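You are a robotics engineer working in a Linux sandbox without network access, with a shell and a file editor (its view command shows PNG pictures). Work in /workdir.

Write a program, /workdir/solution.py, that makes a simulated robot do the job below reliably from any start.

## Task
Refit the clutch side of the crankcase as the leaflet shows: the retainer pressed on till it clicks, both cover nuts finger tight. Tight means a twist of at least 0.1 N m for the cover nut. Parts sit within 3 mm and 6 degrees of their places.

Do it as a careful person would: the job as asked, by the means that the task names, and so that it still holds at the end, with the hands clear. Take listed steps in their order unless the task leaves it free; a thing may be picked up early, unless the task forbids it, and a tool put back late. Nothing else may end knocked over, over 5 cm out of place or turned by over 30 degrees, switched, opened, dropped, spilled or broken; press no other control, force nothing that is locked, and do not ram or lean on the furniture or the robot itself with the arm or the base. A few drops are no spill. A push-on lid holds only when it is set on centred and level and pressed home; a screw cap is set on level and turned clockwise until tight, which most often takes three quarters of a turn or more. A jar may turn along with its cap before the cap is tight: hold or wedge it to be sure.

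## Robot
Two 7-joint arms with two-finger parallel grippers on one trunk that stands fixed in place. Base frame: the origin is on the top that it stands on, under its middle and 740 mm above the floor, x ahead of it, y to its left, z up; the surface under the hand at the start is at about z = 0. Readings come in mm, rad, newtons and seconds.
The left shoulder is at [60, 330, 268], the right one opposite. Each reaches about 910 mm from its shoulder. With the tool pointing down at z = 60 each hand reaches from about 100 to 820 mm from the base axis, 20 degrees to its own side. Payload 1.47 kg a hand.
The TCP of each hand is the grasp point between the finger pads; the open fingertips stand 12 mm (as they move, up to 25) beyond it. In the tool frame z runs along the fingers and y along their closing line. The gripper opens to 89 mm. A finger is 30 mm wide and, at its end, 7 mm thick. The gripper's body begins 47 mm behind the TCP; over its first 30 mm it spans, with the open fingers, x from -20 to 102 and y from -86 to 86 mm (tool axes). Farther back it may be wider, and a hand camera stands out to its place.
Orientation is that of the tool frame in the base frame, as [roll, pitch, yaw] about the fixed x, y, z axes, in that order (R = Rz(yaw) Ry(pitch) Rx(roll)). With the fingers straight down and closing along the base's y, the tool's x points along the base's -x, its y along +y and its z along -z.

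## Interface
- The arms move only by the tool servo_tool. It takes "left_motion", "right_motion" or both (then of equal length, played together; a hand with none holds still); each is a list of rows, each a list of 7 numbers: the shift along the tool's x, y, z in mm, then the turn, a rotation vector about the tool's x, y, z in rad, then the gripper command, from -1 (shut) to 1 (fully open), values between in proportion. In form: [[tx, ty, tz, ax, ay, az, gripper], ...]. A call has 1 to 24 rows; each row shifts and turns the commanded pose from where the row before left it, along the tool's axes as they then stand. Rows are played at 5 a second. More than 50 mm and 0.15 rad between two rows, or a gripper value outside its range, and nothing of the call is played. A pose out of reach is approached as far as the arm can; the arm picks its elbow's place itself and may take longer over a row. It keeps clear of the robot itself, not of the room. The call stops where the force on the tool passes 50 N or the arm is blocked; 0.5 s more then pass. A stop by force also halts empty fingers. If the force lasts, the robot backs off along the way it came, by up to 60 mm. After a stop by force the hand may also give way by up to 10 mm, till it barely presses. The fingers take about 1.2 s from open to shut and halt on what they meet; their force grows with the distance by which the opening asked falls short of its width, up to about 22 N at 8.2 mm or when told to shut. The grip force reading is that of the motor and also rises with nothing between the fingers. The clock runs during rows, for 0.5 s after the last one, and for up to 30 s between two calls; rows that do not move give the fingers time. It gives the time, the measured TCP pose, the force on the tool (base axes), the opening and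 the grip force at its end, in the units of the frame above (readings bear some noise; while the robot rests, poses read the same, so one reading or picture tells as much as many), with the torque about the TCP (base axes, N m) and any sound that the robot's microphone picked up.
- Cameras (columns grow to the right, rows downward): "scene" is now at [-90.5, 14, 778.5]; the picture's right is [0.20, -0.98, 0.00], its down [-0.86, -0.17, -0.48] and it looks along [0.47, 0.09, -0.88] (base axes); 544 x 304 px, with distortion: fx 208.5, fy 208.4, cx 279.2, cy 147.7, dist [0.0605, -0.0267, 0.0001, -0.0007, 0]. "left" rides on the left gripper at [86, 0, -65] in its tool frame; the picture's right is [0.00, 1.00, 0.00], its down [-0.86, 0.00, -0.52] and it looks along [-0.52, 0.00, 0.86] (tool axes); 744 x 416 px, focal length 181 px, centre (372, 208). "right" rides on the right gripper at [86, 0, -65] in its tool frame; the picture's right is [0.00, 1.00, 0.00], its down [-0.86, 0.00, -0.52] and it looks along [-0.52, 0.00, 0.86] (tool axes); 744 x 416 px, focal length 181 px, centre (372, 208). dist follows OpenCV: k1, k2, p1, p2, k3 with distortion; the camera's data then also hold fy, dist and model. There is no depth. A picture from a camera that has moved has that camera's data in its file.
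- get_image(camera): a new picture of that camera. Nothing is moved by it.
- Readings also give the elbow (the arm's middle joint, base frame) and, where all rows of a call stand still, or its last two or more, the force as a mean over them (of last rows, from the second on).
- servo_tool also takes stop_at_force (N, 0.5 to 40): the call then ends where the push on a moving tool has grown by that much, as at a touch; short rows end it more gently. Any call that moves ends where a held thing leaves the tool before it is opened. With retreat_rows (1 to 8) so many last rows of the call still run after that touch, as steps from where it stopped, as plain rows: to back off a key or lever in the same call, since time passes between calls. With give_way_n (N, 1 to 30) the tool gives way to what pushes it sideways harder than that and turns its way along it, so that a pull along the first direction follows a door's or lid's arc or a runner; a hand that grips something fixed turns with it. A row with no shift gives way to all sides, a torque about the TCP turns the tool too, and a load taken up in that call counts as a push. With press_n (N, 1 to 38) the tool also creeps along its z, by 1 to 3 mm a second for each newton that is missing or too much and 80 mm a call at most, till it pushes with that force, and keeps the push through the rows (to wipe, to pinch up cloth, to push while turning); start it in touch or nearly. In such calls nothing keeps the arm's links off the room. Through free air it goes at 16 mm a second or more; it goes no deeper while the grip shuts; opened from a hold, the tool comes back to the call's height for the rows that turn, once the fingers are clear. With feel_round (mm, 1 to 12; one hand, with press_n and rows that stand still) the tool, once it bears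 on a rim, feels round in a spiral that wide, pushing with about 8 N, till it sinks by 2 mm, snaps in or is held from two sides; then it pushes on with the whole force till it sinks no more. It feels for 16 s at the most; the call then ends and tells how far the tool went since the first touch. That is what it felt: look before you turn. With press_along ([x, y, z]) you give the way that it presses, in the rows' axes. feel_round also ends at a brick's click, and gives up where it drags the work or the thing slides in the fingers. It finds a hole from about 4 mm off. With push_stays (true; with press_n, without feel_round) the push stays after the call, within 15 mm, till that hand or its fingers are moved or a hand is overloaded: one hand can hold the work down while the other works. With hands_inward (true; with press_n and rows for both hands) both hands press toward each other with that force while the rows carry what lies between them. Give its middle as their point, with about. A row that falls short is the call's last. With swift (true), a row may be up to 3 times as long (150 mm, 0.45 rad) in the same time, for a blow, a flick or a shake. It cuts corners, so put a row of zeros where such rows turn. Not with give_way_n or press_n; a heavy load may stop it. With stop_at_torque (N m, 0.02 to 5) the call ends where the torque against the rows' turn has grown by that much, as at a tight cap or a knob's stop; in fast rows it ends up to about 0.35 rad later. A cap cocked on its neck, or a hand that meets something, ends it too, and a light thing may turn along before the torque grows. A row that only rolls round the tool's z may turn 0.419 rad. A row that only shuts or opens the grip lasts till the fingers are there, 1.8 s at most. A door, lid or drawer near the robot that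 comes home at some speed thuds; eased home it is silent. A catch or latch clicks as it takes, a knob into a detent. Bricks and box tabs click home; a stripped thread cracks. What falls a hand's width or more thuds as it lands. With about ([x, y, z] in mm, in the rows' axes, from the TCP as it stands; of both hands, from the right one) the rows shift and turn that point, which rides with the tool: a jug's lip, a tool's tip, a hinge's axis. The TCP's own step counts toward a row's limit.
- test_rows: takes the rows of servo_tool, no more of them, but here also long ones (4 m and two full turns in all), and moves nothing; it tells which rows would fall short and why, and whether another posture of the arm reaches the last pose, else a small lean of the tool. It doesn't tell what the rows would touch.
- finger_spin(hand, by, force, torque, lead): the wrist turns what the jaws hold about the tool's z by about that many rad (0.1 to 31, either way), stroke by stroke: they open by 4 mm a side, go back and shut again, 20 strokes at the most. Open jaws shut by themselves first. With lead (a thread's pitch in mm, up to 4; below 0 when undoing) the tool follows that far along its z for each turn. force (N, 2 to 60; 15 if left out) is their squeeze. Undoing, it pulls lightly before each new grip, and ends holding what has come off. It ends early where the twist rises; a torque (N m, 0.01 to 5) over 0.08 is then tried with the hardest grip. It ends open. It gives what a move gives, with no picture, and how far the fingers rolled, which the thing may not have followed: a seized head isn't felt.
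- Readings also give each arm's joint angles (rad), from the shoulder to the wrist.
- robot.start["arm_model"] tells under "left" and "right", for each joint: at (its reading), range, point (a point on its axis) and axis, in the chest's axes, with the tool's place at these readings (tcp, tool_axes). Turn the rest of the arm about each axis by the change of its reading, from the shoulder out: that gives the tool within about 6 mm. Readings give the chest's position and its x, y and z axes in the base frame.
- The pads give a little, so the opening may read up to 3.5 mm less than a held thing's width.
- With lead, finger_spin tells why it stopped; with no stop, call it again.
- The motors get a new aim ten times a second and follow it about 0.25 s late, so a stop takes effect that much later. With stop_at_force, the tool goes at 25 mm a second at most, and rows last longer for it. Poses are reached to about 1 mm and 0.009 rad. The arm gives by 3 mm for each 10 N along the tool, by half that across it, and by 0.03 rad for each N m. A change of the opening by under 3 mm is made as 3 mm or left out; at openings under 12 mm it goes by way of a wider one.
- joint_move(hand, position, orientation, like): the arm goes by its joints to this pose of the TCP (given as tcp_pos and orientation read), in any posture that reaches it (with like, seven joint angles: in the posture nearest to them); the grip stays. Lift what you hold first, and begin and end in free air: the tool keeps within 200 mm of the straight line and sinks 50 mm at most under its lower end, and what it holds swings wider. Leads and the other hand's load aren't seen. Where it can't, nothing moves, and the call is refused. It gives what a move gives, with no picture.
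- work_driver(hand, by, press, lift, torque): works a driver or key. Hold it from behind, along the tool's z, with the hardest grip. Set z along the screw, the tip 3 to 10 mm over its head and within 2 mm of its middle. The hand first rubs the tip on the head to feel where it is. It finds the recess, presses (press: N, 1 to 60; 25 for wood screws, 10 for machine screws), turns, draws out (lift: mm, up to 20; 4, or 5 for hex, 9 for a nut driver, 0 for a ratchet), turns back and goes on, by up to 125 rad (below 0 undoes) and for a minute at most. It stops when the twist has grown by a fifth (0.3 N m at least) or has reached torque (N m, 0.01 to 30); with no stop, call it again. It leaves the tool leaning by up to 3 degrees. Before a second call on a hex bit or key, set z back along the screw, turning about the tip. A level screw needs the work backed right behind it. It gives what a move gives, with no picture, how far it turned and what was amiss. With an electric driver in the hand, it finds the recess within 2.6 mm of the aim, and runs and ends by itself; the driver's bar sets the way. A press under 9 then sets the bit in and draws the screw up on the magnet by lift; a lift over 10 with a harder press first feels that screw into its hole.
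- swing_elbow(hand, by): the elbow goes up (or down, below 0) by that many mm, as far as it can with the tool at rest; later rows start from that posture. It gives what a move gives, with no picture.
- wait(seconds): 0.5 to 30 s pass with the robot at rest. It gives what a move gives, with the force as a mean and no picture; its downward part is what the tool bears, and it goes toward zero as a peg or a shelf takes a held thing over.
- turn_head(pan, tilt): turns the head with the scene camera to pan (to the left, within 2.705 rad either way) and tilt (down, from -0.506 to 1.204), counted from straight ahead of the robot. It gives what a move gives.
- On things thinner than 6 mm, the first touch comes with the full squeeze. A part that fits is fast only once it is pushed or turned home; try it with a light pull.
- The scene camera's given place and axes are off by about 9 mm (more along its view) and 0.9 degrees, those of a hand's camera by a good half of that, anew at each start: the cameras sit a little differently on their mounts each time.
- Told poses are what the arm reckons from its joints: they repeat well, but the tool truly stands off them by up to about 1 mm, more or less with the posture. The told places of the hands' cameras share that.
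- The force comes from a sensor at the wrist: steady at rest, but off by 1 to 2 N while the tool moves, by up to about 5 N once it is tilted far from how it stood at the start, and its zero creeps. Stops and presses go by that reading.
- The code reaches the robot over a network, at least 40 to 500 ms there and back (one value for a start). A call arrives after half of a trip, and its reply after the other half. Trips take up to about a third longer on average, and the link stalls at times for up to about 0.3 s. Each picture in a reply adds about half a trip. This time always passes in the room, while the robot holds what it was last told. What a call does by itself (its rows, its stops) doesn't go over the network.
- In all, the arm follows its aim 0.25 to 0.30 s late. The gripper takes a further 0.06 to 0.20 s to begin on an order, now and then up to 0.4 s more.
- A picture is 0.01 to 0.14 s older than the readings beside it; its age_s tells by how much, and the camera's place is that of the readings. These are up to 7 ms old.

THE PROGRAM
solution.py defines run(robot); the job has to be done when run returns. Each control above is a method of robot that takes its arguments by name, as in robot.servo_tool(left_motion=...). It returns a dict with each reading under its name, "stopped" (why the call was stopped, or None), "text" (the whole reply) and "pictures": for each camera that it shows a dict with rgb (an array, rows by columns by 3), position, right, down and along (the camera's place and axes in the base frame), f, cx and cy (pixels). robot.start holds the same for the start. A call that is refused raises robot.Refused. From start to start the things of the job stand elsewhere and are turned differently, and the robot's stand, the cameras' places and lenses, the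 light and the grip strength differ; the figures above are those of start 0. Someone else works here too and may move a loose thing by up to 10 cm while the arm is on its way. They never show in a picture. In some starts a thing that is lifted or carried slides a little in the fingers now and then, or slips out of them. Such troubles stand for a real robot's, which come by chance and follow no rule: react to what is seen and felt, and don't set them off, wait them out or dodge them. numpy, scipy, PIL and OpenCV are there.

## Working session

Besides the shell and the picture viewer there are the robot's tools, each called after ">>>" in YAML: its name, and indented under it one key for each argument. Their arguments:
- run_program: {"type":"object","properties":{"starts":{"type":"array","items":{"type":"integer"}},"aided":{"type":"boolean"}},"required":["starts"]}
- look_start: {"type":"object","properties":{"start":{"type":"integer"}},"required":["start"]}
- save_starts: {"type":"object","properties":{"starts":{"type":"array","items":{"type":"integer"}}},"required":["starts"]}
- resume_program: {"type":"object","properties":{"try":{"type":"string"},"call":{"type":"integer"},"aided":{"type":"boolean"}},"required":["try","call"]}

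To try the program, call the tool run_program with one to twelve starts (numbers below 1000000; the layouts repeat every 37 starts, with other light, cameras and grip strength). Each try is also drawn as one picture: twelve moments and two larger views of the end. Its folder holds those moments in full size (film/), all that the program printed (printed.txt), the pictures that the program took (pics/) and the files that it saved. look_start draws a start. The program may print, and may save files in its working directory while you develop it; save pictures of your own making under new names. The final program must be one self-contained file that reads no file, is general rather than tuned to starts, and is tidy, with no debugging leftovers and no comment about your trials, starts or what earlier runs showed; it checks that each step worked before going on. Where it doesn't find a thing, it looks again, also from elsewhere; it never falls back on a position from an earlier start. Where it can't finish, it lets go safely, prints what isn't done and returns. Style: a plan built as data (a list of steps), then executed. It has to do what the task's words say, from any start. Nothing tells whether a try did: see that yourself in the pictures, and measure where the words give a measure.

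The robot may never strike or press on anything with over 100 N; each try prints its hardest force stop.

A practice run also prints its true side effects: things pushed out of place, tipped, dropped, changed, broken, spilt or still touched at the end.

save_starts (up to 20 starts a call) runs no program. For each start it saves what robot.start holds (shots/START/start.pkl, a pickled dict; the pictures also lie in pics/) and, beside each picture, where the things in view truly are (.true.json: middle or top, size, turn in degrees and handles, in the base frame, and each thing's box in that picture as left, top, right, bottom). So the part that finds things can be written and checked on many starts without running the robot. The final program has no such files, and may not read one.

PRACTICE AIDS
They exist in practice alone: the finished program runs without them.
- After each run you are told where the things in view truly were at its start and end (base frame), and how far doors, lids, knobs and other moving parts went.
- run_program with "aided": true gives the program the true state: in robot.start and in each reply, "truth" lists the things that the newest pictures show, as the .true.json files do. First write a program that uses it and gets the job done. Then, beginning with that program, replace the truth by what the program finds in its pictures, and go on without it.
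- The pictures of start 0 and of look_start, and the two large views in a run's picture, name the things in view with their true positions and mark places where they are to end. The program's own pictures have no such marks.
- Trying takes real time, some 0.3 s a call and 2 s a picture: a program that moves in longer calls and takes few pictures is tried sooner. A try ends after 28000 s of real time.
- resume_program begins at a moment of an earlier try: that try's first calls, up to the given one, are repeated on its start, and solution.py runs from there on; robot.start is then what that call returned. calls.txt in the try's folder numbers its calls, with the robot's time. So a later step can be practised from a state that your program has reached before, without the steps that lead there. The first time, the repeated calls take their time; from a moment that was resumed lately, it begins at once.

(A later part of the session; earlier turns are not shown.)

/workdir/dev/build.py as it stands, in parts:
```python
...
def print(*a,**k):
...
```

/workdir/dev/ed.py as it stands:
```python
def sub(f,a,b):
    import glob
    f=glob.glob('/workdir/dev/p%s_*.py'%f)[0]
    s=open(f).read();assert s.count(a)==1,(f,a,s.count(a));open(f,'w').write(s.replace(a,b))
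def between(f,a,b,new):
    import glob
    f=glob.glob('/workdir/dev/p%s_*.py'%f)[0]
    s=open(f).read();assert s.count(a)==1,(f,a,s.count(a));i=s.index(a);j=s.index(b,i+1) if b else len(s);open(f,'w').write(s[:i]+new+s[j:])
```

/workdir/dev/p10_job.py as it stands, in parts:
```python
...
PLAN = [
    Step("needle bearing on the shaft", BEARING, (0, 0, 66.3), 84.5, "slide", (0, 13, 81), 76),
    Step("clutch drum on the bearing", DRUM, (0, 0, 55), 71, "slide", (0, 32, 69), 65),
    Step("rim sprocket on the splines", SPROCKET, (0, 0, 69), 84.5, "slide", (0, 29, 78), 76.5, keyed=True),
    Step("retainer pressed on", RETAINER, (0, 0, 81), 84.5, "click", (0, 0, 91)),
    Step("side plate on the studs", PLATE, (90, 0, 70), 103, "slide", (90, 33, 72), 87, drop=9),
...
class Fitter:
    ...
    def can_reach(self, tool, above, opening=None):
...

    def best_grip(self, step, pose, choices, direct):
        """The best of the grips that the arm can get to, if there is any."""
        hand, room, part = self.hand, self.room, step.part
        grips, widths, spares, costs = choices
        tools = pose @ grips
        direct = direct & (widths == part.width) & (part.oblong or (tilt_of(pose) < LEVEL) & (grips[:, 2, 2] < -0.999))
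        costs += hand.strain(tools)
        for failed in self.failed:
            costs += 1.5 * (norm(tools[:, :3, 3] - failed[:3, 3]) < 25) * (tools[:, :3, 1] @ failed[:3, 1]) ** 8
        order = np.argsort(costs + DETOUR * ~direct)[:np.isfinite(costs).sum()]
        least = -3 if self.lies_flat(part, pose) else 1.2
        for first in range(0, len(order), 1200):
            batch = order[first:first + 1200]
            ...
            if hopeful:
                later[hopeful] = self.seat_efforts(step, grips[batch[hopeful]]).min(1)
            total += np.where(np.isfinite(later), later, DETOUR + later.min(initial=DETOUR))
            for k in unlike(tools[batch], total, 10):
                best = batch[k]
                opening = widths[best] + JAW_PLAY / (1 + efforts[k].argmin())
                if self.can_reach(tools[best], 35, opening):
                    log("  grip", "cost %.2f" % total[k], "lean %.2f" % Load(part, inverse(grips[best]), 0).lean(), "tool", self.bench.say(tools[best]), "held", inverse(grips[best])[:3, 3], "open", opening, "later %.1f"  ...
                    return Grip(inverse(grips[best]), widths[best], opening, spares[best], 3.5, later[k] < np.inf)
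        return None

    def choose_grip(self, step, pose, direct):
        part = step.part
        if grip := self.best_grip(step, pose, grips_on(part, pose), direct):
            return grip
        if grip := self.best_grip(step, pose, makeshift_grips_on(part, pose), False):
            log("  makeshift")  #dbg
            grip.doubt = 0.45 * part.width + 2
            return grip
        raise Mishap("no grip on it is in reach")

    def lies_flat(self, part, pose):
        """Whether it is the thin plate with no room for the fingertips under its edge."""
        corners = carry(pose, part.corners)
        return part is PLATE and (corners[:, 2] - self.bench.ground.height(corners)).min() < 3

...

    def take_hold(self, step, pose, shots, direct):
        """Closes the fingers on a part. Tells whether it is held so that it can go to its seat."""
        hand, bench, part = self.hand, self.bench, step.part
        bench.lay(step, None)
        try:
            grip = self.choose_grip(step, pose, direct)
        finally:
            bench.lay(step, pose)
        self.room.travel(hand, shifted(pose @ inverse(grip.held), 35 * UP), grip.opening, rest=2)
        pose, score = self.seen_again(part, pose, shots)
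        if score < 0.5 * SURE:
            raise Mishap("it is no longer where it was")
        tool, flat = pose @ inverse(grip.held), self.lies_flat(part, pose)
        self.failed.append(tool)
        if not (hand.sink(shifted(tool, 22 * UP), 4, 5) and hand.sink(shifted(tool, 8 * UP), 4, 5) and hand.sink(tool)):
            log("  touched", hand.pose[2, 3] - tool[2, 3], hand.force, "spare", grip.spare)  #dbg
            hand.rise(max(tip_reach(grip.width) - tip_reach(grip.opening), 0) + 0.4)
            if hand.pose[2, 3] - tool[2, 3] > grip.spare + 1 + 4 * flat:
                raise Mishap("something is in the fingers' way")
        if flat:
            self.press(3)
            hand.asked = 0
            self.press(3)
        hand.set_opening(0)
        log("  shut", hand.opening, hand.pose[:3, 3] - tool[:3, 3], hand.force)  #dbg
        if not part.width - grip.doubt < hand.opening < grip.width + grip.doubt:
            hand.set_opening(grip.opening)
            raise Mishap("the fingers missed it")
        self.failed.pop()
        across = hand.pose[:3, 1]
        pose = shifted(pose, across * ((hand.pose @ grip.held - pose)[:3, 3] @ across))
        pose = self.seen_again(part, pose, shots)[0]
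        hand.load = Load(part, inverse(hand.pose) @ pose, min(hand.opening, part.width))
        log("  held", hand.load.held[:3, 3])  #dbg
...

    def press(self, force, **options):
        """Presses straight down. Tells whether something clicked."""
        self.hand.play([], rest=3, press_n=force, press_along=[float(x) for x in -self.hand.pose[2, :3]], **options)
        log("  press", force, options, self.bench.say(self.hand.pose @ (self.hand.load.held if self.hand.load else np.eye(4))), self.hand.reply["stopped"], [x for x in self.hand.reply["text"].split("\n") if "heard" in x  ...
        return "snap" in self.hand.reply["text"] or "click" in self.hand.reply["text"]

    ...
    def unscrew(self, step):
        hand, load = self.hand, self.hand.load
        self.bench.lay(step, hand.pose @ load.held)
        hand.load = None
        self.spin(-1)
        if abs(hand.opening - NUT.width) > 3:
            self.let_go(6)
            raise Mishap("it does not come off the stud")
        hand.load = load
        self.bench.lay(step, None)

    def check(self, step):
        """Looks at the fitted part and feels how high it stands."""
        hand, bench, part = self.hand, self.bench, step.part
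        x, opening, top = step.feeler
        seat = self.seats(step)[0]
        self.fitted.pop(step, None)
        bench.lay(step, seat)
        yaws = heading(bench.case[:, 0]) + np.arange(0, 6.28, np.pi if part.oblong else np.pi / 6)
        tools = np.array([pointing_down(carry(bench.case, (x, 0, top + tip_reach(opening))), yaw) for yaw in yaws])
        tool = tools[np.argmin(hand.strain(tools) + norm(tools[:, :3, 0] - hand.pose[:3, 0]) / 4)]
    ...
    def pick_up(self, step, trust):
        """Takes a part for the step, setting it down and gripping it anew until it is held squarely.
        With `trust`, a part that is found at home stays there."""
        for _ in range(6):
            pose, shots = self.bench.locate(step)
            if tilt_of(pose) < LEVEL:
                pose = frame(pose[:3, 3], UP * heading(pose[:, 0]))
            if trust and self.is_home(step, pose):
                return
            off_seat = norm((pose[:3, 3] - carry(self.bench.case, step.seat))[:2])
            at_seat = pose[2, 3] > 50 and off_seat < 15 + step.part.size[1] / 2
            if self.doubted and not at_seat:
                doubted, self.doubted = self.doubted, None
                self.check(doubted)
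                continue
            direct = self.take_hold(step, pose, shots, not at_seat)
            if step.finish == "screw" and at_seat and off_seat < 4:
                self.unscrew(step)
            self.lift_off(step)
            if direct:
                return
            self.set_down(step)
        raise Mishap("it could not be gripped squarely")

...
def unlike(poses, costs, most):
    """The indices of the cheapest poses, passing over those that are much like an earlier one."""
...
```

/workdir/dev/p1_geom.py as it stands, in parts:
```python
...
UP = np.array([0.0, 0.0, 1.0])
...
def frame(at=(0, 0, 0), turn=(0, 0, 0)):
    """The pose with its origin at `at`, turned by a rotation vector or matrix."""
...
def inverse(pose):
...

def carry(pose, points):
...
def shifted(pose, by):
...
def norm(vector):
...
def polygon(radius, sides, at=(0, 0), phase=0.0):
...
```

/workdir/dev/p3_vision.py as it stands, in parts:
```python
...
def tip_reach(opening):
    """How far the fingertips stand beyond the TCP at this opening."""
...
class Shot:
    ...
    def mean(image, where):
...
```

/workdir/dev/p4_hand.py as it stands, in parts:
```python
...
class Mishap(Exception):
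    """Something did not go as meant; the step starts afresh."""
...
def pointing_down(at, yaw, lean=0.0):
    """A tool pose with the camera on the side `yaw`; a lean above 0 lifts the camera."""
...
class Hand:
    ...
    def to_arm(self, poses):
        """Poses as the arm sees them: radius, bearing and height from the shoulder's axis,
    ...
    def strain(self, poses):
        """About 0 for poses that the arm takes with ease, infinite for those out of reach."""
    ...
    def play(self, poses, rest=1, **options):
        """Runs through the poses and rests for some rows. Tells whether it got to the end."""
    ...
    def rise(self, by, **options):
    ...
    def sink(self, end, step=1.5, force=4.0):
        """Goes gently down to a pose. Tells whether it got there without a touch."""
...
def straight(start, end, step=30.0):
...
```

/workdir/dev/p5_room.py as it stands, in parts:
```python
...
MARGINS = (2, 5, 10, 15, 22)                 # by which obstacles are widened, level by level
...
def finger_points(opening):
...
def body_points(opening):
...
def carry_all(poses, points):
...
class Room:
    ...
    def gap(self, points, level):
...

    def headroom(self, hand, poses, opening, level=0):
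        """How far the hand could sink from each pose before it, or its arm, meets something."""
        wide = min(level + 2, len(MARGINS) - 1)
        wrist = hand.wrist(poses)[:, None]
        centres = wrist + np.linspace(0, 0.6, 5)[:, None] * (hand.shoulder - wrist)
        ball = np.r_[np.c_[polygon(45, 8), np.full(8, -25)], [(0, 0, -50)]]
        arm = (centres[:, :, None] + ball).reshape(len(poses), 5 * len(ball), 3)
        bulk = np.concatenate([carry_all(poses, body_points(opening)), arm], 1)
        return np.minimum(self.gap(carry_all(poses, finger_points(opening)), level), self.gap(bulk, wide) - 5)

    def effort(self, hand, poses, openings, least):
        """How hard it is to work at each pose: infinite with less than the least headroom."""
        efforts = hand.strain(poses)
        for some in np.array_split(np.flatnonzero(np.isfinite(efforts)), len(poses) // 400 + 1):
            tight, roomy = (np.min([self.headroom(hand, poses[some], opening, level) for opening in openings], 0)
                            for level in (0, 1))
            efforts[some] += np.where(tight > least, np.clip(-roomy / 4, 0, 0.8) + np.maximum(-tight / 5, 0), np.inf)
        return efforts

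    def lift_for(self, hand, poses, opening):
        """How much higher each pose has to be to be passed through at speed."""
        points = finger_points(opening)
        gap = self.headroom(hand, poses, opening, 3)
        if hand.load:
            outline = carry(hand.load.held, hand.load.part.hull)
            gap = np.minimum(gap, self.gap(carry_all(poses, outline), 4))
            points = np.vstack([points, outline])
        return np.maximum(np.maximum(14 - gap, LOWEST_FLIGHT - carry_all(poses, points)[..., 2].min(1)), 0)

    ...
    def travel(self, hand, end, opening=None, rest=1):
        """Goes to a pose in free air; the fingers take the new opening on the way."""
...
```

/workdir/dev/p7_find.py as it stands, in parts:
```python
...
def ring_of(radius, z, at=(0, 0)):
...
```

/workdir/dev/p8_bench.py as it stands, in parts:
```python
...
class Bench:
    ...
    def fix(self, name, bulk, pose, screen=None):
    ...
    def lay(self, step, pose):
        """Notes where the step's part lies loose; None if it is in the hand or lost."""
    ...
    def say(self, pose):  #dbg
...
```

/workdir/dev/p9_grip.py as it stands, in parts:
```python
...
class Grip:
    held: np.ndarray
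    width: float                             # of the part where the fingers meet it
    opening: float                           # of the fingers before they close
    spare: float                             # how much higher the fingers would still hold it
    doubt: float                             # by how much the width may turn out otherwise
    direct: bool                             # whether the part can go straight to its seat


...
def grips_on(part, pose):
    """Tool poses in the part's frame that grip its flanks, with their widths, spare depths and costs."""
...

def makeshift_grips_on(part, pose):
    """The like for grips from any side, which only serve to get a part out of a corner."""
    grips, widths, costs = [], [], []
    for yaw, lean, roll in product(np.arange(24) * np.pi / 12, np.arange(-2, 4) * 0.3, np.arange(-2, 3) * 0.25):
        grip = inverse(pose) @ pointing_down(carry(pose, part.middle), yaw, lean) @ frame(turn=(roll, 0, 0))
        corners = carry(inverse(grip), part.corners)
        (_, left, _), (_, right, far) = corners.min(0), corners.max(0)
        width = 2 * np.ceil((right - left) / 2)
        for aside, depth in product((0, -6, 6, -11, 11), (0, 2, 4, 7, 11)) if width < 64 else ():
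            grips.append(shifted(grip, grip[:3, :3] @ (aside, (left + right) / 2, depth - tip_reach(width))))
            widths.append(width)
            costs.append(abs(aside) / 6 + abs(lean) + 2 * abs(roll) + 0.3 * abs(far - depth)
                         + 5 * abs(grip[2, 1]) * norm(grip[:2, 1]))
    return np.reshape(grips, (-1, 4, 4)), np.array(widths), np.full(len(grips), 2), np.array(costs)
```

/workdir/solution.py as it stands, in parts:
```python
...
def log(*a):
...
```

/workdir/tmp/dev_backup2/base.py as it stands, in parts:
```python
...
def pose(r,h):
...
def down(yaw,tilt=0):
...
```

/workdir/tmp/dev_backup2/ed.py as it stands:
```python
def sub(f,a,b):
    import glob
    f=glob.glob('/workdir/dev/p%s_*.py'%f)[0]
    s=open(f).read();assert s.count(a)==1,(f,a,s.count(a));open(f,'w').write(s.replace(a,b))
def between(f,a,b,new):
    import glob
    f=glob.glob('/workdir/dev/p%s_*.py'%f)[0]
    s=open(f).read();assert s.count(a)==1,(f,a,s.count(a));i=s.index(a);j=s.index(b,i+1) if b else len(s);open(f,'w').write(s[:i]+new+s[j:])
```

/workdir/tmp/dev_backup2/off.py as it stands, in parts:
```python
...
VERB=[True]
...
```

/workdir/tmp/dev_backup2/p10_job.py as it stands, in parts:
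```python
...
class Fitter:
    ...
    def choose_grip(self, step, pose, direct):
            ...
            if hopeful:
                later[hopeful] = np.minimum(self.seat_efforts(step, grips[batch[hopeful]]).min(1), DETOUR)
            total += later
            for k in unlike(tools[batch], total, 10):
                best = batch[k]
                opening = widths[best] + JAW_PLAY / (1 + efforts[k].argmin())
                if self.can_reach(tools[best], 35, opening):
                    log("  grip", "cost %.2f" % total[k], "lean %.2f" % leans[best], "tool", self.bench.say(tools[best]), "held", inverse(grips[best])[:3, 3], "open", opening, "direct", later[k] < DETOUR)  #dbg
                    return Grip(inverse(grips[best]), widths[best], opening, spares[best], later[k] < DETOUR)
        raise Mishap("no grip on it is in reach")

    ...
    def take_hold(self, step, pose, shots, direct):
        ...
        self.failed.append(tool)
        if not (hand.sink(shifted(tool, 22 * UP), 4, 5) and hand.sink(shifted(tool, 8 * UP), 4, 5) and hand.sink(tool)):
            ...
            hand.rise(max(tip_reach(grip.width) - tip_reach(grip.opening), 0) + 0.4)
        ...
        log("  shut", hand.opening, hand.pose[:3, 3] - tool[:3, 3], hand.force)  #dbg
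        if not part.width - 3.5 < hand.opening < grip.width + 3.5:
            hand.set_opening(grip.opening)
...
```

View /workdir/tmp/a.png

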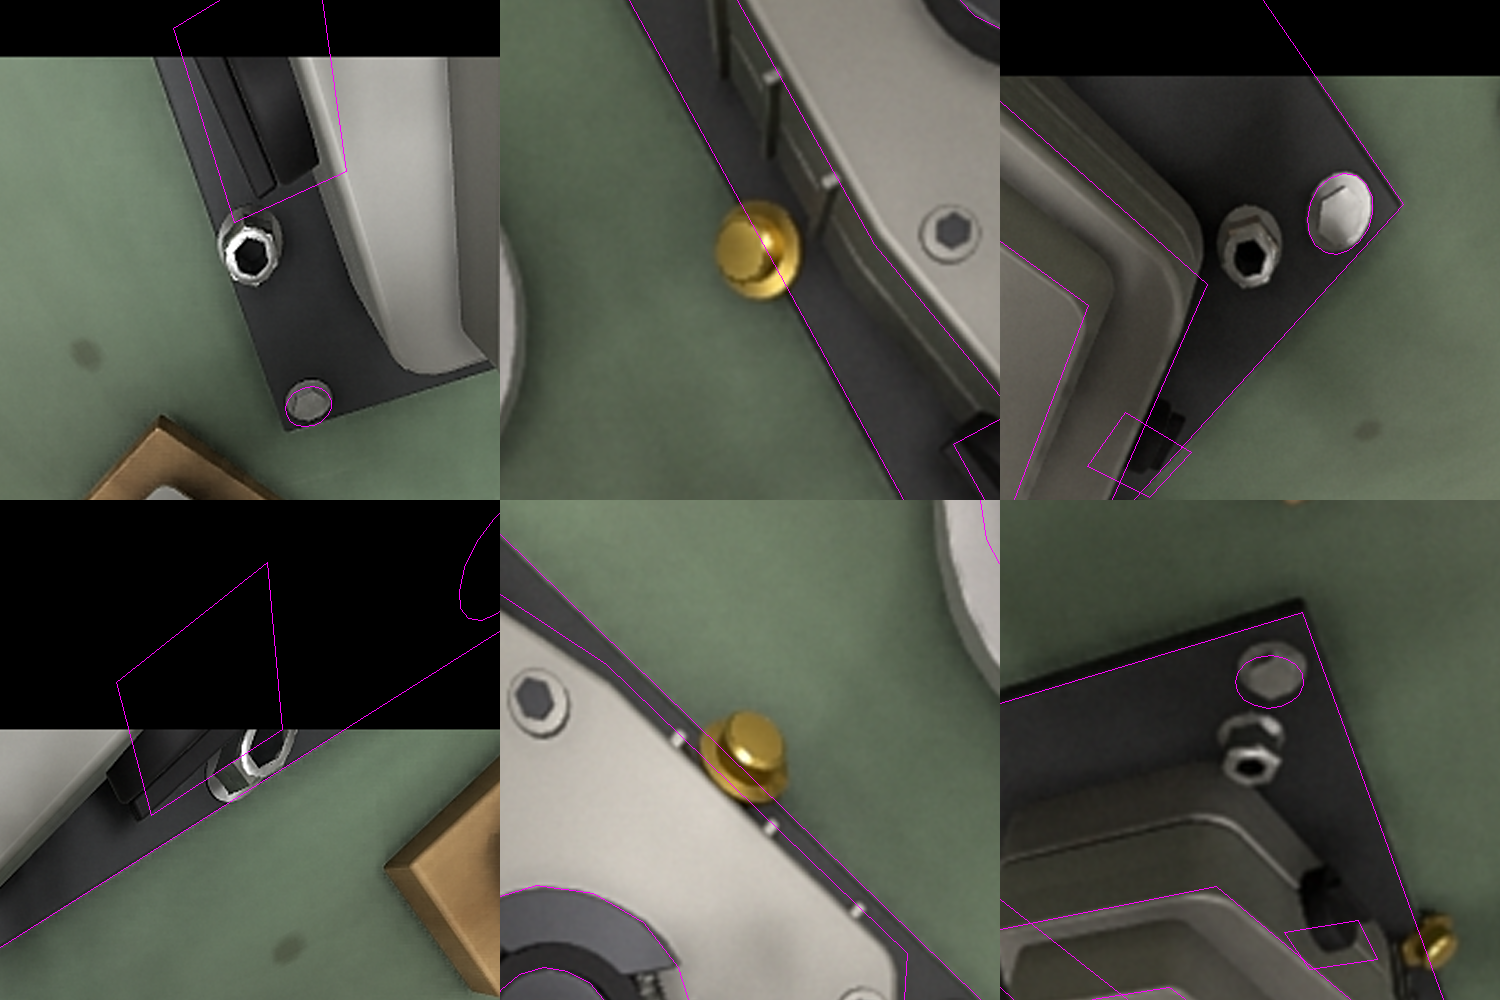

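```bash
cd /workdir/dev; cat > fix8.py <<'E'
from ed import *
between(9,'def makeshift_grips_on',None,'''def touches_on(top):
    """Poses at which the shut fingertips rest on a point, with their costs."""
    tools, costs = [], []
    for yaw, lean, roll in product(np.arange(24) * np.pi / 12, np.arange(-2, 4) * 0.3, (0, -0.3, 0.3)):
        tool = pointing_down(top, yaw, lean) @ frame(turn=(roll, 0, 0))
        for x in [-15 * np.sign(lean)] if lean else (0, -11, 11):
            tools.append(shifted(tool, -tool[:3, :3] @ (x, -7 * np.sign(roll and tool[2, 1]), tip_reach(0))))
            costs.append(abs(x) / 15 + abs(lean) + 3 * abs(roll))
    return np.array(tools), np.array(costs)


def pulls_for(part, pose, room):
    """Level shifts along which the part can be dragged, those that end most in the open first."""
    pulls = np.array([(*pull, 0) for length in (40, 70) for pull in polygon(length, 16)])
    way = carry(pose, part.corners) + np.linspace(0.2, 1, 9)[:, None, None, None] * pulls[:, None]
    climb = np.maximum(room.height(way) - way[..., 2] - 2, 0).mean((0, 2))
    ends = carry(pose, part.middle) + pulls[:, None] + ring_of(part.size[1] / 2 + 12, 0)
    walled = np.minimum(room.height(ends, 3), 50).mean(1)
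    return pulls[np.argsort(4 * climb + walled / 10 + norm(pulls) / 100)]
''')
sub(9,'''    doubt: float                             # by how much the width may turn out otherwise
''','')
sub(10,"spares[best], 3.5, later","spares[best], later")
sub(10,"if not part.width - grip.doubt < hand.opening < grip.width + grip.doubt:","if not part.width - 3.5 < hand.opening < grip.width + 3.5:")
between(10,'    def choose_grip(','    def lies_flat','''    def drag_out(self, step, pose):
        """Drags a cornered part into the open, under the shut fingertips."""
        hand, room, part = self.hand, self.room, step.part
        corners = carry(pose, part.corners)
        height = np.percentile(corners[:, 2], 85)
        tools, costs = touches_on(np.r_[carry(pose, part.middle)[:2], height])
        for pull in pulls_for(part, pose, room)[:10]:
            sunk = UP * (room.height(pose[:3, 3] + pull) - corners[:, 2].min())
            efforts = sum(room.effort(hand, shifted(tools, by), [0], 0) for by in (0, pull / 2, pull + sunk / 2))
            for k in unlike(tools, costs + efforts, 4):
                if self.can_reach(tools[k], 30, 0):
                    log("  drag", self.bench.say(tools[k]), pull @ self.bench.case[:3, :3])  #dbg
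                    self.bench.lay(step, pose)
                    room.travel(hand, shifted(tools[k], 30 * UP), 0, rest=4)
                    hand.sink(shifted(tools[k], -8 * UP), 2.5)
                    self.press(4, shifted(hand.pose, pull), stop_at_force=15)
                    hand.rise(30, step=8)
                    self.bench.lay(step, shifted(pose, pull + sunk))
                    return True
        return False

''')
sub(10,'''    def best_grip(self, step, pose, choices, direct):
        """The best of the grips that the arm can get to, if there is any."""
        hand, room, part = self.hand, self.room, step.part
        grips, widths, spares, costs = choices
''','''    def choose_grip(self, step, pose, direct):
        """The best grip that the arm can get to, if there is any."""
        hand, room, part = self.hand, self.room, step.part
        grips, widths, spares, costs = grips_on(part, pose)
''')
sub(10,'''    def take_hold(self, step, pose, shots, direct):
        """Closes the fingers on a part. Tells whether it is held so that it can go to its seat."""
        hand, bench, part = self.hand, self.bench, step.part
        bench.lay(step, None)
        try:
            grip = self.choose_grip(step, pose, direct)
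        finally:
            bench.lay(step, pose)
''','''    def take_hold(self, step, pose, shots, grip):
        hand, bench, part = self.hand, self.bench, step.part
        bench.lay(step, pose)
''')
sub(10,'''        bench.lay(step, None)
        return grip.direct
''','''        bench.lay(step, None)
''')
sub(10,'''            direct = self.take_hold(step, pose, shots, not at_seat)
''','''            self.bench.lay(step, None)
            grip = self.choose_grip(step, pose, not at_seat)
            if grip is None or sum(norm(tool[:3, 3] - pose[:3, 3]) < 60 for tool in self.failed) > 2:
                self.failed.clear()
                if not at_seat and self.drag_out(step, pose):
                    continue
            if grip is None:
                self.bench.lay(step, pose)
                raise Mishap("no grip on it is in reach")
            self.take_hold(step, pose, shots, grip)
''')
sub(10,"            if direct:\n                return","            if grip.direct:\n                return")
sub(10,'''    def press(self, force, **options):
        """Presses straight down. Tells whether something clicked."""
        self.hand.play([], rest=3, press_n''','''    def press(self, force, end=None, **options):
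        """Presses straight down, perhaps on the way to another pose. Tells whether something clicked."""
        way = [] if end is None else [self.hand.pose] * 2 + straight(self.hand.pose, end, 4)
        self.hand.play(way, rest=3, press_n''')
E
python fix8.py; cat > t_g.py <<'E'
from off import *
for n,k in ((27,6),(34,3),(34,7)):
    b,f,m=bench(n);step=PLAN[k];pose=b.loose[step]
    for s in PLAN[:k+1]: b.lay(s,None)
    for st in PLAN[:k]: b.fix(st,st.part.shape,b.case@frame(st.seat),st.part.shape)
    h=b.hand;print(n,step.name,b.say(pose));print((pulls_for(step.part,pose,b.room)@b.case[:3,:3])[:6,:2].round().tolist());t=time.time()
    try: print(f.drag_out(step,pose))
    except AttributeError as e: print('ok',time.time()-t)
E
python t_g.py; python -c "
from p10_job import *
t,c=touches_on(np.zeros(3));print(np.percentile(carry_all(t,finger_points(0))[...,2].min(1),[0,50,100]))"
```

```text
27 first cover nut tight [116.5 -61.4   7.9] tilt 0.0 yaw 143.8
[[0.0, -40.0], [-15.0, -37.0], [0.0, -70.0], [-26.0, -65.0], [-49.0, -50.0], [15.0, -37.0]]
False
34 retainer pressed on [ 15.2 -71.4   6.8] tilt 36.1 yaw 96.1
[[28.0, -28.0], [49.0, -50.0], [65.0, -27.0], [15.0, -37.0], [37.0, -15.0], [-15.0, -37.0]]
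False
34 second cover nut tight [148.3 -45.8   8. ] tilt 0.0 yaw 112.2
[[-0.0, -70.0], [-27.0, -65.0], [65.0, 27.0], [-0.0, -40.0], [-15.0, -37.0], [50.0, 49.0]]
  drag [154.3 -55.   34.9] tilt 162.8 yaw -60.2 [ -0.19 -70.     0.  ]
ok 0.22546076774597168
[0.00000000e+00 0.00000000e+00 3.55271368e-15]
```

```bash
cd /workdir/dev; cat > t_g.py <<'E'
from off import *
for n,k in ((27,6),(34,3)):
    b,f,m=bench(n);step=PLAN[k];pose=b.loose[step];part=step.part
    for s in PLAN[:k+1]: b.lay(s,None)
    for st in PLAN[:k]: b.fix(st,st.part.shape,b.case@frame(st.seat),st.part.shape)
    h=b.hand;room=b.room;corners=carry(pose,part.corners)
    tools,costs=touches_on(np.r_[carry(pose,part.middle)[:2],np.percentile(corners[:,2],85)])
    st=h.strain(tools);hr=room.headroom(h,tools,0);fg=room.gap(carry_all(tools,finger_points(0)),0)
    print(n,np.isfinite(st).sum(),(fg>0).sum(),(hr>0).sum(),((hr>0)&np.isfinite(st)).sum())
    for i in np.argsort(-np.where(np.isfinite(st),hr,-999))[:4]:
        P=carry(tools[i],body_points(0));g=P[:,2]-room.height(P,2);j=g.argmin()
        print(' ',h.to_arm(tools[i]),'st %.1f hr %.1f fg %.1f body %.1f'%(st[i],hr[i],fg[i],g[j]),body_points(0)[j],carry(inverse(b.case),P[j]),f.can_reach(tools[i],30,0))
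E
python t_g.py
```

```text
27 384 14 0 0
  [270.25   0.09  33.87   2.79   0.    -0.  ] st 0.5 hr -1.9 fg 1.1 body 3.1 [-16.   -12.   -21.26] [124.35 -51.04  55.14] True
  [270.45   0.06  34.84  -2.68   0.13  -0.27] st 1.0 hr -4.8 fg 1.1 body 0.2 [-20. -54. -46.] [117.31 -22.98  94.74] True
  [271.94   0.05  34.84  -2.41   0.2   -0.22] st 1.6 hr -4.8 fg 1.1 body 0.2 [-20. -54. -46.] [107.34 -24.08  94.74] True
  [271.94   0.05  34.84   0.74   0.2   -0.22] st 1.2 hr -12.1 fg 1.1 body -7.1 [102.  26. -47.] [ 25.46 -51.5   87.42] True
34 257 64 8 0
  [122.68  -0.41  42.34   1.34   0.     0.93] st 0.1 hr -3.9 fg 9.6 body 1.1 [-20.  54. -46.] [ 93.7  -59.86  44.07] True
  [122.61  -0.41  40.32  -1.95  -0.28   0.11] st 1.9 hr -9.7 fg -4.9 body -4.7 [-16.   -36.   -37.26] [ 44.3  -38.24  65.28] True
  [127.03  -0.34  43.5    1.91  -0.2    0.57] st 0.5 hr -9.8 fg -6.0 body -4.8 [-16.    36.   -37.26] [ 51.12 -38.34  65.22] True
  [126.62  -0.34  43.5    1.65  -0.05   0.6 ] st 0.7 hr -10.6 fg -10.6 body 0.2 [-20.  54. -46.] [ 71.85 -33.64  70.18] True
```

```bash
cd /workdir/dev; cat > fix9.py <<'E'
from ed import *
sub(5,'''    def headroom(self, hand, poses, opening, level=0):
        """How far the hand could sink from each pose before it, or its arm, meets something."""
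        wide = min(level + 2, len(MARGINS) - 1)
''','''    def headroom(self, hand, poses, opening, level, wide):
        """How far the hand could sink from each pose before it meets something: the fingers
        with the margin of one level, the rest of the hand and its arm with a wider one."""
''')
sub(5,"self.gap(bulk, wide) - 5)","self.gap(bulk, wide) - 2)")
sub(5,'''            tight, roomy = (np.min([self.headroom(hand, poses[some], opening, level) for opening in openings], 0)
                            for level in (0, 1))
            efforts[some] += np.where(tight > least, np.clip(-roomy / 4, 0, 0.8) + np.maximum(-tight / 5, 0), np.inf)
''','''            tight, roomy = (np.min([self.headroom(hand, poses[some], opening, *levels) for opening in openings], 0)
                            for levels in ((0, 1), (1, 3)))
            efforts[some] += np.where(tight > least, np.clip(-roomy / 4, 0, 1.2) + np.maximum(-tight / 5, 0), np.inf)
''')
sub(5,"gap = self.headroom(hand, poses, opening, 3)","gap = self.headroom(hand, poses, opening, 3, 4)")
sub(5,"np.maximum(14 - gap,","np.maximum(16 - gap,")
E
python fix9.py; cat > t_g.py <<'E'
from off import *
for n,k in ((27,6),(34,3),(34,7)):
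    b,f,m=bench(n);step=PLAN[k];pose=b.loose[step]
    for s in PLAN[:k+1]: b.lay(s,None)
    for st in PLAN[:k]: b.fix(st,st.part.shape,b.case@frame(st.seat),st.part.shape)
    h=b.hand;print(n,step.name,b.say(pose));t=time.time();print(f.choose_grip(step,pose,False))
    try: print(f.drag_out(step,pose))
    except AttributeError as e: print('ok',time.time()-t)
E
python t_g.py
```

```text
27 first cover nut tight [116.5 -61.4   7.9] tilt 0.0 yaw 143.8
None
  drag [122.1 -70.9  33.9] tilt 180.0 yaw -59.7 [  0.18 -40.     0.  ]
ok 1.128288745880127
34 retainer pressed on [ 15.2 -71.4   6.8] tilt 36.1 yaw 96.1
None
False
34 second cover nut tight [148.3 -45.8   8. ] tilt 0.0 yaw 112.2
None
  drag [154.3 -55.   34.9] tilt 162.8 yaw -60.2 [ -0.19 -70.     0.  ]
ok 1.0687615871429443
```

```bash
cd /workdir/dev; cat > fix10.py <<'E'
from ed import *
sub(9,"    return pulls[np.argsort(4 * climb + walled / 10 + norm(pulls) / 100)]","    return pulls[np.argsort(walled / 10 + norm(pulls) / 100 + 4 * climb + 99 * (climb > 0.7))[:(climb <= 0.7).sum()]]")
sub(9,"for length in (40, 70) for","for length in (25, 45, 80) for")
sub(10,"pulls_for(part, pose, room)[:10]","pulls_for(part, pose, room)")
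E
python fix10.py; python t_g.py; cat > t_g2.py <<'E'
from off import *
b,f,m=bench(34);k=3;step=PLAN[k];pose=b.loose[step];part=step.part
for s in PLAN[:k+1]: b.lay(s,None)
for st in PLAN[:k]: b.fix(st,st.part.shape,b.case@frame(st.seat),st.part.shape)
print((pulls_for(step.part,pose,b.room)@b.case[:3,:3])[:,:2].round().tolist())
VERB[0]=False
for y in (-80,-90,-100,-110,-120):
    print(y,[ (lambda g:'-' if g is None else 'D' if g.direct else 'l')(f.choose_grip(step,b.case@frame((x,y,0)),True)) for x in range(-60,121,20)])
E
python t_g2.py
```

```text
27 first cover nut tight [116.5 -61.4   7.9] tilt 0.0 yaw 143.8
None
  drag [122.1 -70.9  33.9] tilt 180.0 yaw -59.7 [  0.21 -45.     0.  ]
ok 1.2071304321289062
34 retainer pressed on [ 15.2 -71.4   6.8] tilt 36.1 yaw 96.1
None
False
34 second cover nut tight [148.3 -45.8   8. ] tilt 0.0 yaw 112.2
None
  drag [151.7 -56.2  34.9] tilt 162.8 yaw -75.2 [-17.33 -41.53   0.  ]
ok 0.9431920051574707
[[32.0, -32.0], [-0.0, -25.0], [56.0, -57.0], [10.0, -23.0], [74.0, -31.0], [17.0, -42.0], [-10.0, -23.0], [18.0, -18.0], [-74.0, -30.0], [42.0, -17.0], [-18.0, -18.0], [-42.0, -17.0], [23.0, -10.0], [-0.0, -45.0], [-32.0, -32.0], [25.0, -0.0], [-25.0, 0.0], [-23.0, -10.0], [-80.0, 0.0], [30.0, -74.0], [-17.0, -42.0], [-45.0, 0.0], [80.0, -0.0], [45.0, -0.0]]
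-80 ['-', '-', '-', '-', '-', '-', '-', 'l', 'l', 'l']
-90 ['l', '-', '-', '-', 'l', 'l', 'l', 'l', 'l', 'l']
-100 ['l', 'l', '-', 'l', 'l', 'l', 'l', 'l', 'l', 'l']
-110 ['l', '-', '-', '-', 'l', 'l', 'l', 'l', 'l', 'l']
-120 ['-', '-', '-', '-', '-', 'l', 'l', 'l', 'l', 'l']
```

```bash
cd /workdir/dev; cat > fix11.py <<'E'
from ed import *
sub(9,"np.arange(-2, 4) * 0.3, (0, -0.3, 0.3)):","np.arange(-3, 7) * 0.2, np.arange(-2, 3) * 0.2):")
sub(9,"np.arange(24) * np.pi / 12, np.arange(-3, 7)","np.arange(36) * np.pi / 18, np.arange(-3, 7)")
sub(10,'''        for pull in pulls_for(part, pose, room):
''','''        costs += room.effort(hand, tools, [0], 0)
        tools, costs = tools[np.argsort(costs)[:300]], np.sort(costs)[:300]
        for pull in pulls_for(part, pose, room):
''')
sub(10,"for by in (0, pull / 2, pull + sunk / 2))","for by in (pull / 2, pull + sunk / 2))")
E
python fix11.py; python t_g.py
```

```text
27 first cover nut tight [116.5 -61.4   7.9] tilt 0.0 yaw 143.8
None
  drag [115.  -74.9  35.6] tilt 122.0 yaw 75.3 [  0.21 -45.     0.  ]
ok 0.9917259216308594
34 retainer pressed on [ 15.2 -71.4   6.8] tilt 36.1 yaw 96.1
None
  drag [ 17.7 -77.   44.1] tilt 139.5 yaw 9.8 [ 31.73 -31.9    0.  ]
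ok 0.776242733001709
34 second cover nut tight [148.3 -45.8   8. ] tilt 0.0 yaw 112.2
None
  drag [152.1 -56.3  34.8] tilt 168.5 yaw -60.2 [-17.33 -41.53   0.  ]
ok 1.0753798484802246
```

```bash
cd /workdir/dev; python build.py
```

```text
1919 lines
```

>>> run_program:
  starts: [38,40,44,47,63,71,64,57]

```text
start 38: the program ran to its end; ended at 838 s after 292 calls; force stops 0; side effects: none; picture: runs/023_start38/film.png
truly, at the start (base frame, mm): needle bearing middle [505.0, 578.0, 7.0], turned -114.0 degrees; clutch drum middle [803.0, 588.0, 20.0], turned -121.0 degrees; rim sprocket middle [634.0, 763.0, 4.0], turned -99.0 degrees; steel side plate middle [284.0, 412.0, 23.0], turned -107.0 degrees; sprocket cover middle [424.0, 43.0, 18.0], turned 97.0 degrees; push-on retainer middle [704.0, 396.0, 5.0], turned -130.0 degrees; cover nut middle [392.0, 492.0, 6.0], turned 162.0 degrees; cover nut middle [527.0, 245.0, 6.0], turned -179.0 degrees; narrow parts board middle [271.0, 370.0, 11.0], turned -107.0 degrees
truly, at the end (base frame, mm): sprocket cover middle [511.0, 436.0, 89.0], turned -135.0 degrees; cover nut middle [486.0, 412.0, 101.0], turned 87.0 degrees; cover nut middle [458.0, 383.0, 101.0], turned -156.0 degrees; narrow parts board middle [271.0, 370.0, 11.0], turned -107.0 degrees; clutch leaflet middle [774.0, 188.0, 133.0], turned -138.0 degrees; square parts board middle [707.0, 630.0, 8.0], turned -139.0 degrees
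All is fitted and checked.

start 40: the program ran to its end; ended at 847 s after 326 calls; force stops 0; side effects: none; picture: runs/023_start40/film.png
truly, at the start (base frame, mm): needle bearing middle [165.0, 739.0, 7.0], turned -3.0 degrees; clutch drum middle [334.0, 736.0, 18.0], turned -49.0 degrees; rim sprocket middle [426.0, 467.0, 4.0], turned 19.0 degrees; steel side plate middle [228.0, 133.0, 23.0], turned -84.0 degrees; sprocket cover middle [482.0, 48.0, 18.0], turned -104.0 degrees; push-on retainer middle [392.0, 581.0, 5.0], turned 155.0 degrees; cover nut middle [442.0, 235.0, 6.0], turned -23.0 degrees; clutch leaflet middle [578.0, 479.0, 133.0], turned -91.0 degrees; square parts board middle [244.0, 639.0, 8.0], turned -86.0 degrees; narrow parts board middle [233.0, 89.0, 11.0], turned -84.0 degrees
truly, at the end (base frame, mm): sprocket cover middle [255.0, 369.0, 89.0], turned -90.0 degrees; cover nut middle [253.0, 295.0, 101.0], turned 8.0 degrees; cover nut middle [253.0, 335.0, 101.0], turned -48.0 degrees; narrow parts board middle [233.0, 89.0, 11.0], turned -84.0 degrees; clutch leaflet middle [578.0, 479.0, 133.0], turned -91.0 degrees; square parts board middle [244.0, 639.0, 8.0], turned -86.0 degrees
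All is fitted and checked.

start 44: the program ran to its end; ended at 883 s after 312 calls; force stops 0; side effects: none; picture: runs/023_start44/film.png
truly, at the start (base frame, mm): needle bearing middle [415.0, 251.0, 15.0], turned 136.0 degrees; clutch drum middle [645.0, 594.0, 21.0], turned 141.0 degrees; rim sprocket middle [494.0, 246.0, 4.0], turned 112.0 degrees; steel side plate middle [227.0, 191.0, 23.0], turned -147.0 degrees; sprocket cover middle [325.0, 7.0, 18.0], turned 16.0 degrees; push-on retainer middle [461.0, 585.0, 15.0], turned -84.0 degrees; cover nut middle [439.0, 171.0, 6.0], turned -116.0 degrees; cover nut middle [278.0, 362.0, 6.0], turned 11.0 degrees; clutch leaflet middle [701.0, 130.0, 133.0], turned -136.0 degrees; square parts board middle [541.0, 622.0, 8.0], turned -134.0 degrees; narrow parts board middle [190.0, 167.0, 11.0], turned -147.0 degrees
truly, at the end (base frame, mm): sprocket cover middle [442.0, 364.0, 89.0], turned -137.0 degrees; cover nut middle [416.0, 341.0, 101.0], turned -105.0 degrees; cover nut middle [387.0, 313.0, 101.0], turned -124.0 degrees; narrow parts board middle [190.0, 167.0, 11.0], turned -147.0 degrees; clutch leaflet middle [701.0, 130.0, 133.0], turned -136.0 degrees; square parts board middle [541.0, 622.0, 8.0], turned -134.0 degrees
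rim sprocket on the splines: the arm is wound up
All is fitted and checked.

start 47: the program ran to its end; ended at 1244 s after 486 calls; force stops 0; side effects: none; picture: runs/023_start47/film.png
truly, at the start (base frame, mm): needle bearing middle [372.0, 495.0, 7.0], turned -97.0 degrees; clutch drum middle [500.0, 622.0, 13.0], turned -76.0 degrees; rim sprocket middle [738.0, 455.0, 4.0], turned 91.0 degrees; steel side plate middle [181.0, 109.0, 23.0], turned -138.0 degrees; sprocket cover middle [206.0, -63.0, 18.0], turned 33.0 degrees; push-on retainer middle [472.0, 201.0, 5.0], turned -44.0 degrees; cover nut middle [213.0, 306.0, 6.0], turned -79.0 degrees; clutch leaflet middle [624.0, 87.0, 133.0], turned -144.0 degrees; narrow parts board middle [148.0, 79.0, 11.0], turned -138.0 degrees; square parts board middle [554.0, 457.0, 8.0], turned -135.0 degrees
truly, at the end (base frame, mm): steel side plate middle [330.0, 255.0, 71.0], turned -135.0 degrees; sprocket cover middle [371.0, 294.0, 89.0], turned -135.0 degrees; cover nut middle [345.0, 270.0, 101.0], turned 178.0 degrees; cover nut middle [317.0, 242.0, 101.0], turned -5.0 degrees; narrow parts board middle [148.0, 79.0, 11.0], turned -138.0 degrees; clutch leaflet middle [624.0, 87.0, 133.0], turned -144.0 degrees; square parts board middle [554.0, 457.0, 8.0], turned -135.0 degrees
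second cover nut tight: the arm is wound up
All is fitted and checked.

start 63: the program ran to its end; ended at 1036 s after 390 calls; force stops 0; side effects: pressed on wally+ with the arm or base; picture: runs/023_start63/film.png
truly, at the start (base frame, mm): needle bearing middle [438.0, -555.0, 7.0], turned -43.0 degrees; clutch drum middle [795.0, -756.0, 13.0], turned 66.0 degrees; rim sprocket middle [567.0, -707.0, 4.0], turned -41.0 degrees; steel side plate middle [473.0, -146.0, 23.0], turned 168.0 degrees; sprocket cover middle [239.0, -256.0, 18.0], turned 134.0 degrees; push-on retainer middle [754.0, -614.0, 15.0], turned -121.0 degrees; cover nut middle [385.0, -449.0, 6.0], turned -124.0 degrees; cover nut middle [209.0, -346.0, 6.0], turned -91.0 degrees; clutch leaflet middle [279.0, -649.0, 133.0], turned 131.0 degrees; narrow parts board middle [430.0, -137.0, 11.0], turned 168.0 degrees
truly, at the end (base frame, mm): needle bearing middle [532.0, -465.0, 74.0], turned -22.0 degrees; clutch drum middle [532.0, -465.0, 68.0], turned -170.0 degrees; rim sprocket middle [532.0, -465.0, 73.0], turned 7.0 degrees; steel side plate middle [467.0, -401.0, 71.0], turned 135.0 degrees; sprocket cover middle [505.0, -441.0, 89.0], turned 135.0 degrees; push-on retainer middle [532.0, -465.0, 86.0], turned -110.0 degrees; cover nut middle [482.0, -416.0, 101.0], turned -124.0 degrees; cover nut middle [454.0, -387.0, 101.0], turned -124.0 degrees; narrow parts board middle [429.0, -137.0, 11.0], turned 168.0 degrees; clutch leaflet middle [279.0, -649.0, 133.0], turned 131.0 degrees; square parts board middle [671.0, -621.0, 8.0], turned 136.0 degrees
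cover on the studs: the arm is wound up
cover on the studs: stopped in row 20 (right hand): the arm was blocked (forearm on something outside); the commanded pose is now the measured one
cover on the studs: stopped in row 2 (right hand): the arm was blocked (forearm on something outside); the commanded pose is now the measured one
cover on the studs: stopped in row 5 (right hand): the arm was blocked (forearm on something outside); the commanded pose is now the measured one
cover on the studs: stopped in row 7 (right hand): the arm was blocked (forearm on something outside); the commanded pose is now the measured one
first cover nut tight: it is no longer where it was
All is fitted and checked.

start 71: the program ran to its end; ended at 889 s after 520 calls; force stops 0; side effects: none; picture: runs/023_start71/film.png
truly, at the start (base frame, mm): needle bearing middle [259.0, 421.0, 7.0], turned 144.0 degrees; clutch drum middle [308.0, 501.0, 19.0], turned 44.0 degrees; rim sprocket middle [389.0, 570.0, 4.0], turned -109.0 degrees; steel side plate middle [149.0, 40.0, 23.0], turned -82.0 degrees; sprocket cover middle [457.0, -63.0, 18.0], turned 111.0 degrees; push-on retainer middle [179.0, 290.0, 11.0], turned 106.0 degrees; cover nut middle [208.0, 157.0, 14.0], turned 23.0 degrees; square parts board middle [218.0, 552.0, 8.0], turned -107.0 degrees; clutch leaflet middle [576.0, 379.0, 133.0], turned -75.0 degrees
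truly, at the end (base frame, mm): clutch drum middle [253.0, 304.0, 68.0], turned 29.0 degrees; rim sprocket middle [253.0, 304.0, 73.0], turned -150.0 degrees; steel side plate middle [149.0, 40.0, 23.0], turned -82.0 degrees; sprocket cover middle [457.0, -63.0, 18.0], turned 111.0 degrees; cover nut middle [208.0, 157.0, 14.0], turned 23.0 degrees; cover nut middle [62.0, 226.0, 6.0], turned 160.0 degrees; narrow parts board middle [155.0, -4.0, 11.0], turned -82.0 degrees
retainer pressed on: stopped in row 5 (left hand): the arm was blocked (arm near the robot's body); the commanded pose is now the measured one
retainer pressed on: the retainer is nowhere to be seen
retainer pressed on: the retainer is nowhere to be seen
Not done: retainer pressed on; side plate on the studs; cover on the studs; first cover nut tight; second cover nut tight

start 64: the program ran to its end; ended at 1293 s after 447 calls; force stops 0; side effects: none; picture: runs/023_start64/film.png
truly, at the start (base frame, mm): needle bearing middle [574.0, 312.0, 7.0], turned -100.0 degrees; clutch drum middle [629.0, 440.0, 13.0], turned -13.0 degrees; rim sprocket middle [467.0, 627.0, 13.0], turned -26.0 degrees; steel side plate middle [220.0, 317.0, 23.0], turned -109.0 degrees; sprocket cover middle [322.0, 2.0, 18.0], turned -41.0 degrees; push-on retainer middle [367.0, 469.0, 5.0], turned 12.0 degrees; cover nut middle [339.0, 352.0, 14.0], turned 130.0 degrees; cover nut middle [476.0, 244.0, 6.0], turned 160.0 degrees; clutch leaflet middle [657.0, 115.0, 133.0], turned -129.0 degrees; narrow parts board middle [206.0, 276.0, 11.0], turned -109.0 degrees; square parts board middle [555.0, 595.0, 8.0], turned -129.0 degrees
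truly, at the end (base frame, mm): sprocket cover middle [440.0, 364.0, 89.0], turned -135.0 degrees; cover nut middle [387.0, 313.0, 101.0], turned 72.0 degrees; cover nut middle [416.0, 341.0, 101.0], turned 134.0 degrees; narrow parts board middle [206.0, 276.0, 11.0], turned -109.0 degrees; clutch leaflet middle [657.0, 115.0, 133.0], turned -129.0 degrees; square parts board middle [555.0, 595.0, 8.0], turned -129.0 degrees
rim sprocket on the splines: it slipped out of the fingers
rim sprocket on the splines: it slipped out of the fingers
second cover nut tight: the arm is wound up
All is fitted and checked.

start 57: the program ran to its end; ended at 1415 s after 805 calls; force stops 0; side effects: none; picture: runs/023_start57/film.png
truly, at the start (base frame, mm): needle bearing middle [280.0, 542.0, 17.0], turned -45.0 degrees; clutch drum middle [368.0, 460.0, 18.0], turned -34.0 degrees; rim sprocket middle [166.0, 495.0, 13.0], turned 56.0 degrees; steel side plate middle [105.0, 158.0, 23.0], turned -87.0 degrees; sprocket cover middle [403.0, -101.0, 18.0], turned 165.0 degrees; push-on retainer middle [403.0, 621.0, 5.0], turned 144.0 degrees; cover nut middle [406.0, 294.0, 6.0], turned -39.0 degrees; cover nut middle [420.0, 173.0, 6.0], turned -121.0 degrees; clutch leaflet middle [560.0, 345.0, 133.0], turned -93.0 degrees; square parts board middle [255.0, 504.0, 8.0], turned -89.0 degrees
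truly, at the end (base frame, mm): clutch drum middle [254.0, 304.0, 68.0], turned -30.0 degrees; sprocket cover middle [255.0, 269.0, 89.0], turned -90.0 degrees; narrow parts board middle [107.0, 114.0, 11.0], turned -87.0 degrees; square parts board middle [255.0, 504.0, 8.0], turned -89.0 degrees
rim sprocket on the splines: it slipped out of the fingers
first cover nut tight: the arm is wound up
first cover nut tight: it did not come tight
first cover nut tight: it does not come off the stud
first cover nut tight: there is no place to set it down
first cover nut tight: there is no place to set it down
first cover nut tight: there is no place to set it down
first cover nut tight: there is no place to set it down
first cover nut tight: the cover nut is nowhere to be seen
Not done: first cover nut tight; second cover nut tight
```

```bash
cd /workdir/runs; for s in 44 47 63 64 57; do echo == $s; grep -B3 -A3 "wound \[" 023_start$s/debug.txt | cut -c1-200; done; grep -c test_rows 023_*/debug.txt
```

```text
== 44
  check [-0.9 -0.1 55. ] tilt 0.0 yaw -1.2 0.54 proud -0.7 32.1
STEP rim sprocket on the splines 235
  inspect rim sprocket 0.59 0.59 [ 80.5 122.9   0.1] tilt 0.0 yaw 126.5
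  wound [ 2.69 -0.24 -2.53  2.36 -0.25  0.59 -1.24] [439.46  -0.17  54.84  -1.42   0.     0.  ]
!! rim sprocket on the splines: the arm is wound up
  unwound [-0.13 -0.17 -0.02  1.54 -0.01  1.76  0.  ]
STEP rim sprocket on the splines 255
  inspect rim sprocket 0.59 0.59 [ 80.9 123.   -0.3] tilt 0.0 yaw -173.6
  inspect rim sprocket 0.67 0.66 [ 80.7 123.    0.3] tilt 0.0 yaw -173.3
== 47
  test_rows [200.89  -2.61 132.51  -0.    -0.25   0.  ] [-2.51 -0.9  -0.19  2.98 -0.13  1.31  0.14] left hand would fall short: row 15 (row 15: the arm would meet the robot's body; short by 76.0 mm an
  test_rows [254.24  -2.61 109.19   0.    -0.     0.  ] [-2.51 -0.9  -0.19  2.98 -0.13  1.31  0.14] left hand would fall short: row 18 (row 18: the arm would meet the robot's body; short by 77.0 mm an
  inspect cover nut 0.21 0.25 [153.9 202.1  21.2] tilt 91.6 yaw 79.1
  wound [ 2.67 -0.2  -2.32  2.32  0.23  0.73  1.29] [438.85  -0.46  92.3    1.59   0.01  -0.3 ]
!! second cover nut tight: the arm is wound up
  unwound [ 0.04 -0.17 -0.01  1.55  0.    1.76  0.  ]
STEP second cover nut tight 788
  inspect cover nut 0.06 0.1 [141.  202.6  23.9] tilt 95.1 yaw 83.5
  inspect cover nut 0.19 0.23 [-78.8  51.3  18.9] tilt 64.8 yaw -176.1
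== 63
  bad posture
  inspect cover 0.83 0.75 [318.6  61.7   1.2] tilt 0.2 yaw -0.8
  grip cost 1.60 lean -0.30 tool [318.2  61.   49.2] tilt 162.8 yaw -119.5 held [13.42  0.   46.01] open 64.5 later 0.0
  wound [ 2.79  0.48 -2.5   2.85  0.3   1.02 -0.28] [210.53   0.23  83.88   0.03  -0.3   -0.01]
!! cover on the studs: the arm is wound up
  unwound [-0.27 -0.17 -0.01  1.55 -0.    1.76  0.01]
STEP cover on the studs 457
  bad posture
!! cover on the studs: stopped in row 20 (right hand): the arm was blocked (forearm on something outside); the commanded pose is now the measured one
== 64
  drag [116.8 -75.6  36. ] tilt 122.0 yaw 85.0 [  0.02 -45.     0.  ]
  press 4 {'stop_at_force': 15} [ 115.3 -120.3   37.3] tilt 122.1 yaw 85.3 None []
  inspect cover nut 0.01 0.01 [ 116.9 -112.6    3. ] tilt 0.0 yaw 132.8
  wound [ 2.86  0.66 -3.01  2.98  0.11  0.82 -0.08] [240.88   0.17 106.92   0.    -0.    -0.  ]
!! second cover nut tight: the arm is wound up
  unwound [-0.14 -0.17 -0.01  1.55  0.    1.76  0.  ]
STEP second cover nut tight 919
  inspect cover nut 0.01 0.01 [ 93.5 100.2   2.8] tilt 0.0 yaw 148.8
  inspect cover nut 0.05 0.05 [ 188.4 -128.7   12.7] tilt 0.0 yaw 172.0
== 57
  no route
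  no route
  inspect cover nut 0.29 0.33 [-253.7  226.9    7.7] tilt 69.3 yaw 86.3
  wound [ 2.15 -0.58 -2.72  1.69 -0.07  1.17  0.62] [524.5    0.57  89.89   0.62  -0.25  -0.17]
!! first cover nut tight: the arm is wound up
  unwound [ 0.12 -0.16  0.01  1.54  0.    1.77 -0.  ]
STEP first cover nut tight 656
  inspect cover nut 0.31 0.35 [-254.8  227.6    8.6] tilt 80.2 yaw 82.9
  inspect cover nut 0.31 0.42 [-251.6  228.5    3.6] tilt 15.8 yaw 92.3
023_start38/debug.txt:0
023_start40/debug.txt:8
023_start44/debug.txt:7
023_start47/debug.txt:35
023_start57/debug.txt:392
023_start63/debug.txt:0
023_start64/debug.txt:14
023_start71/debug.txt:98
```

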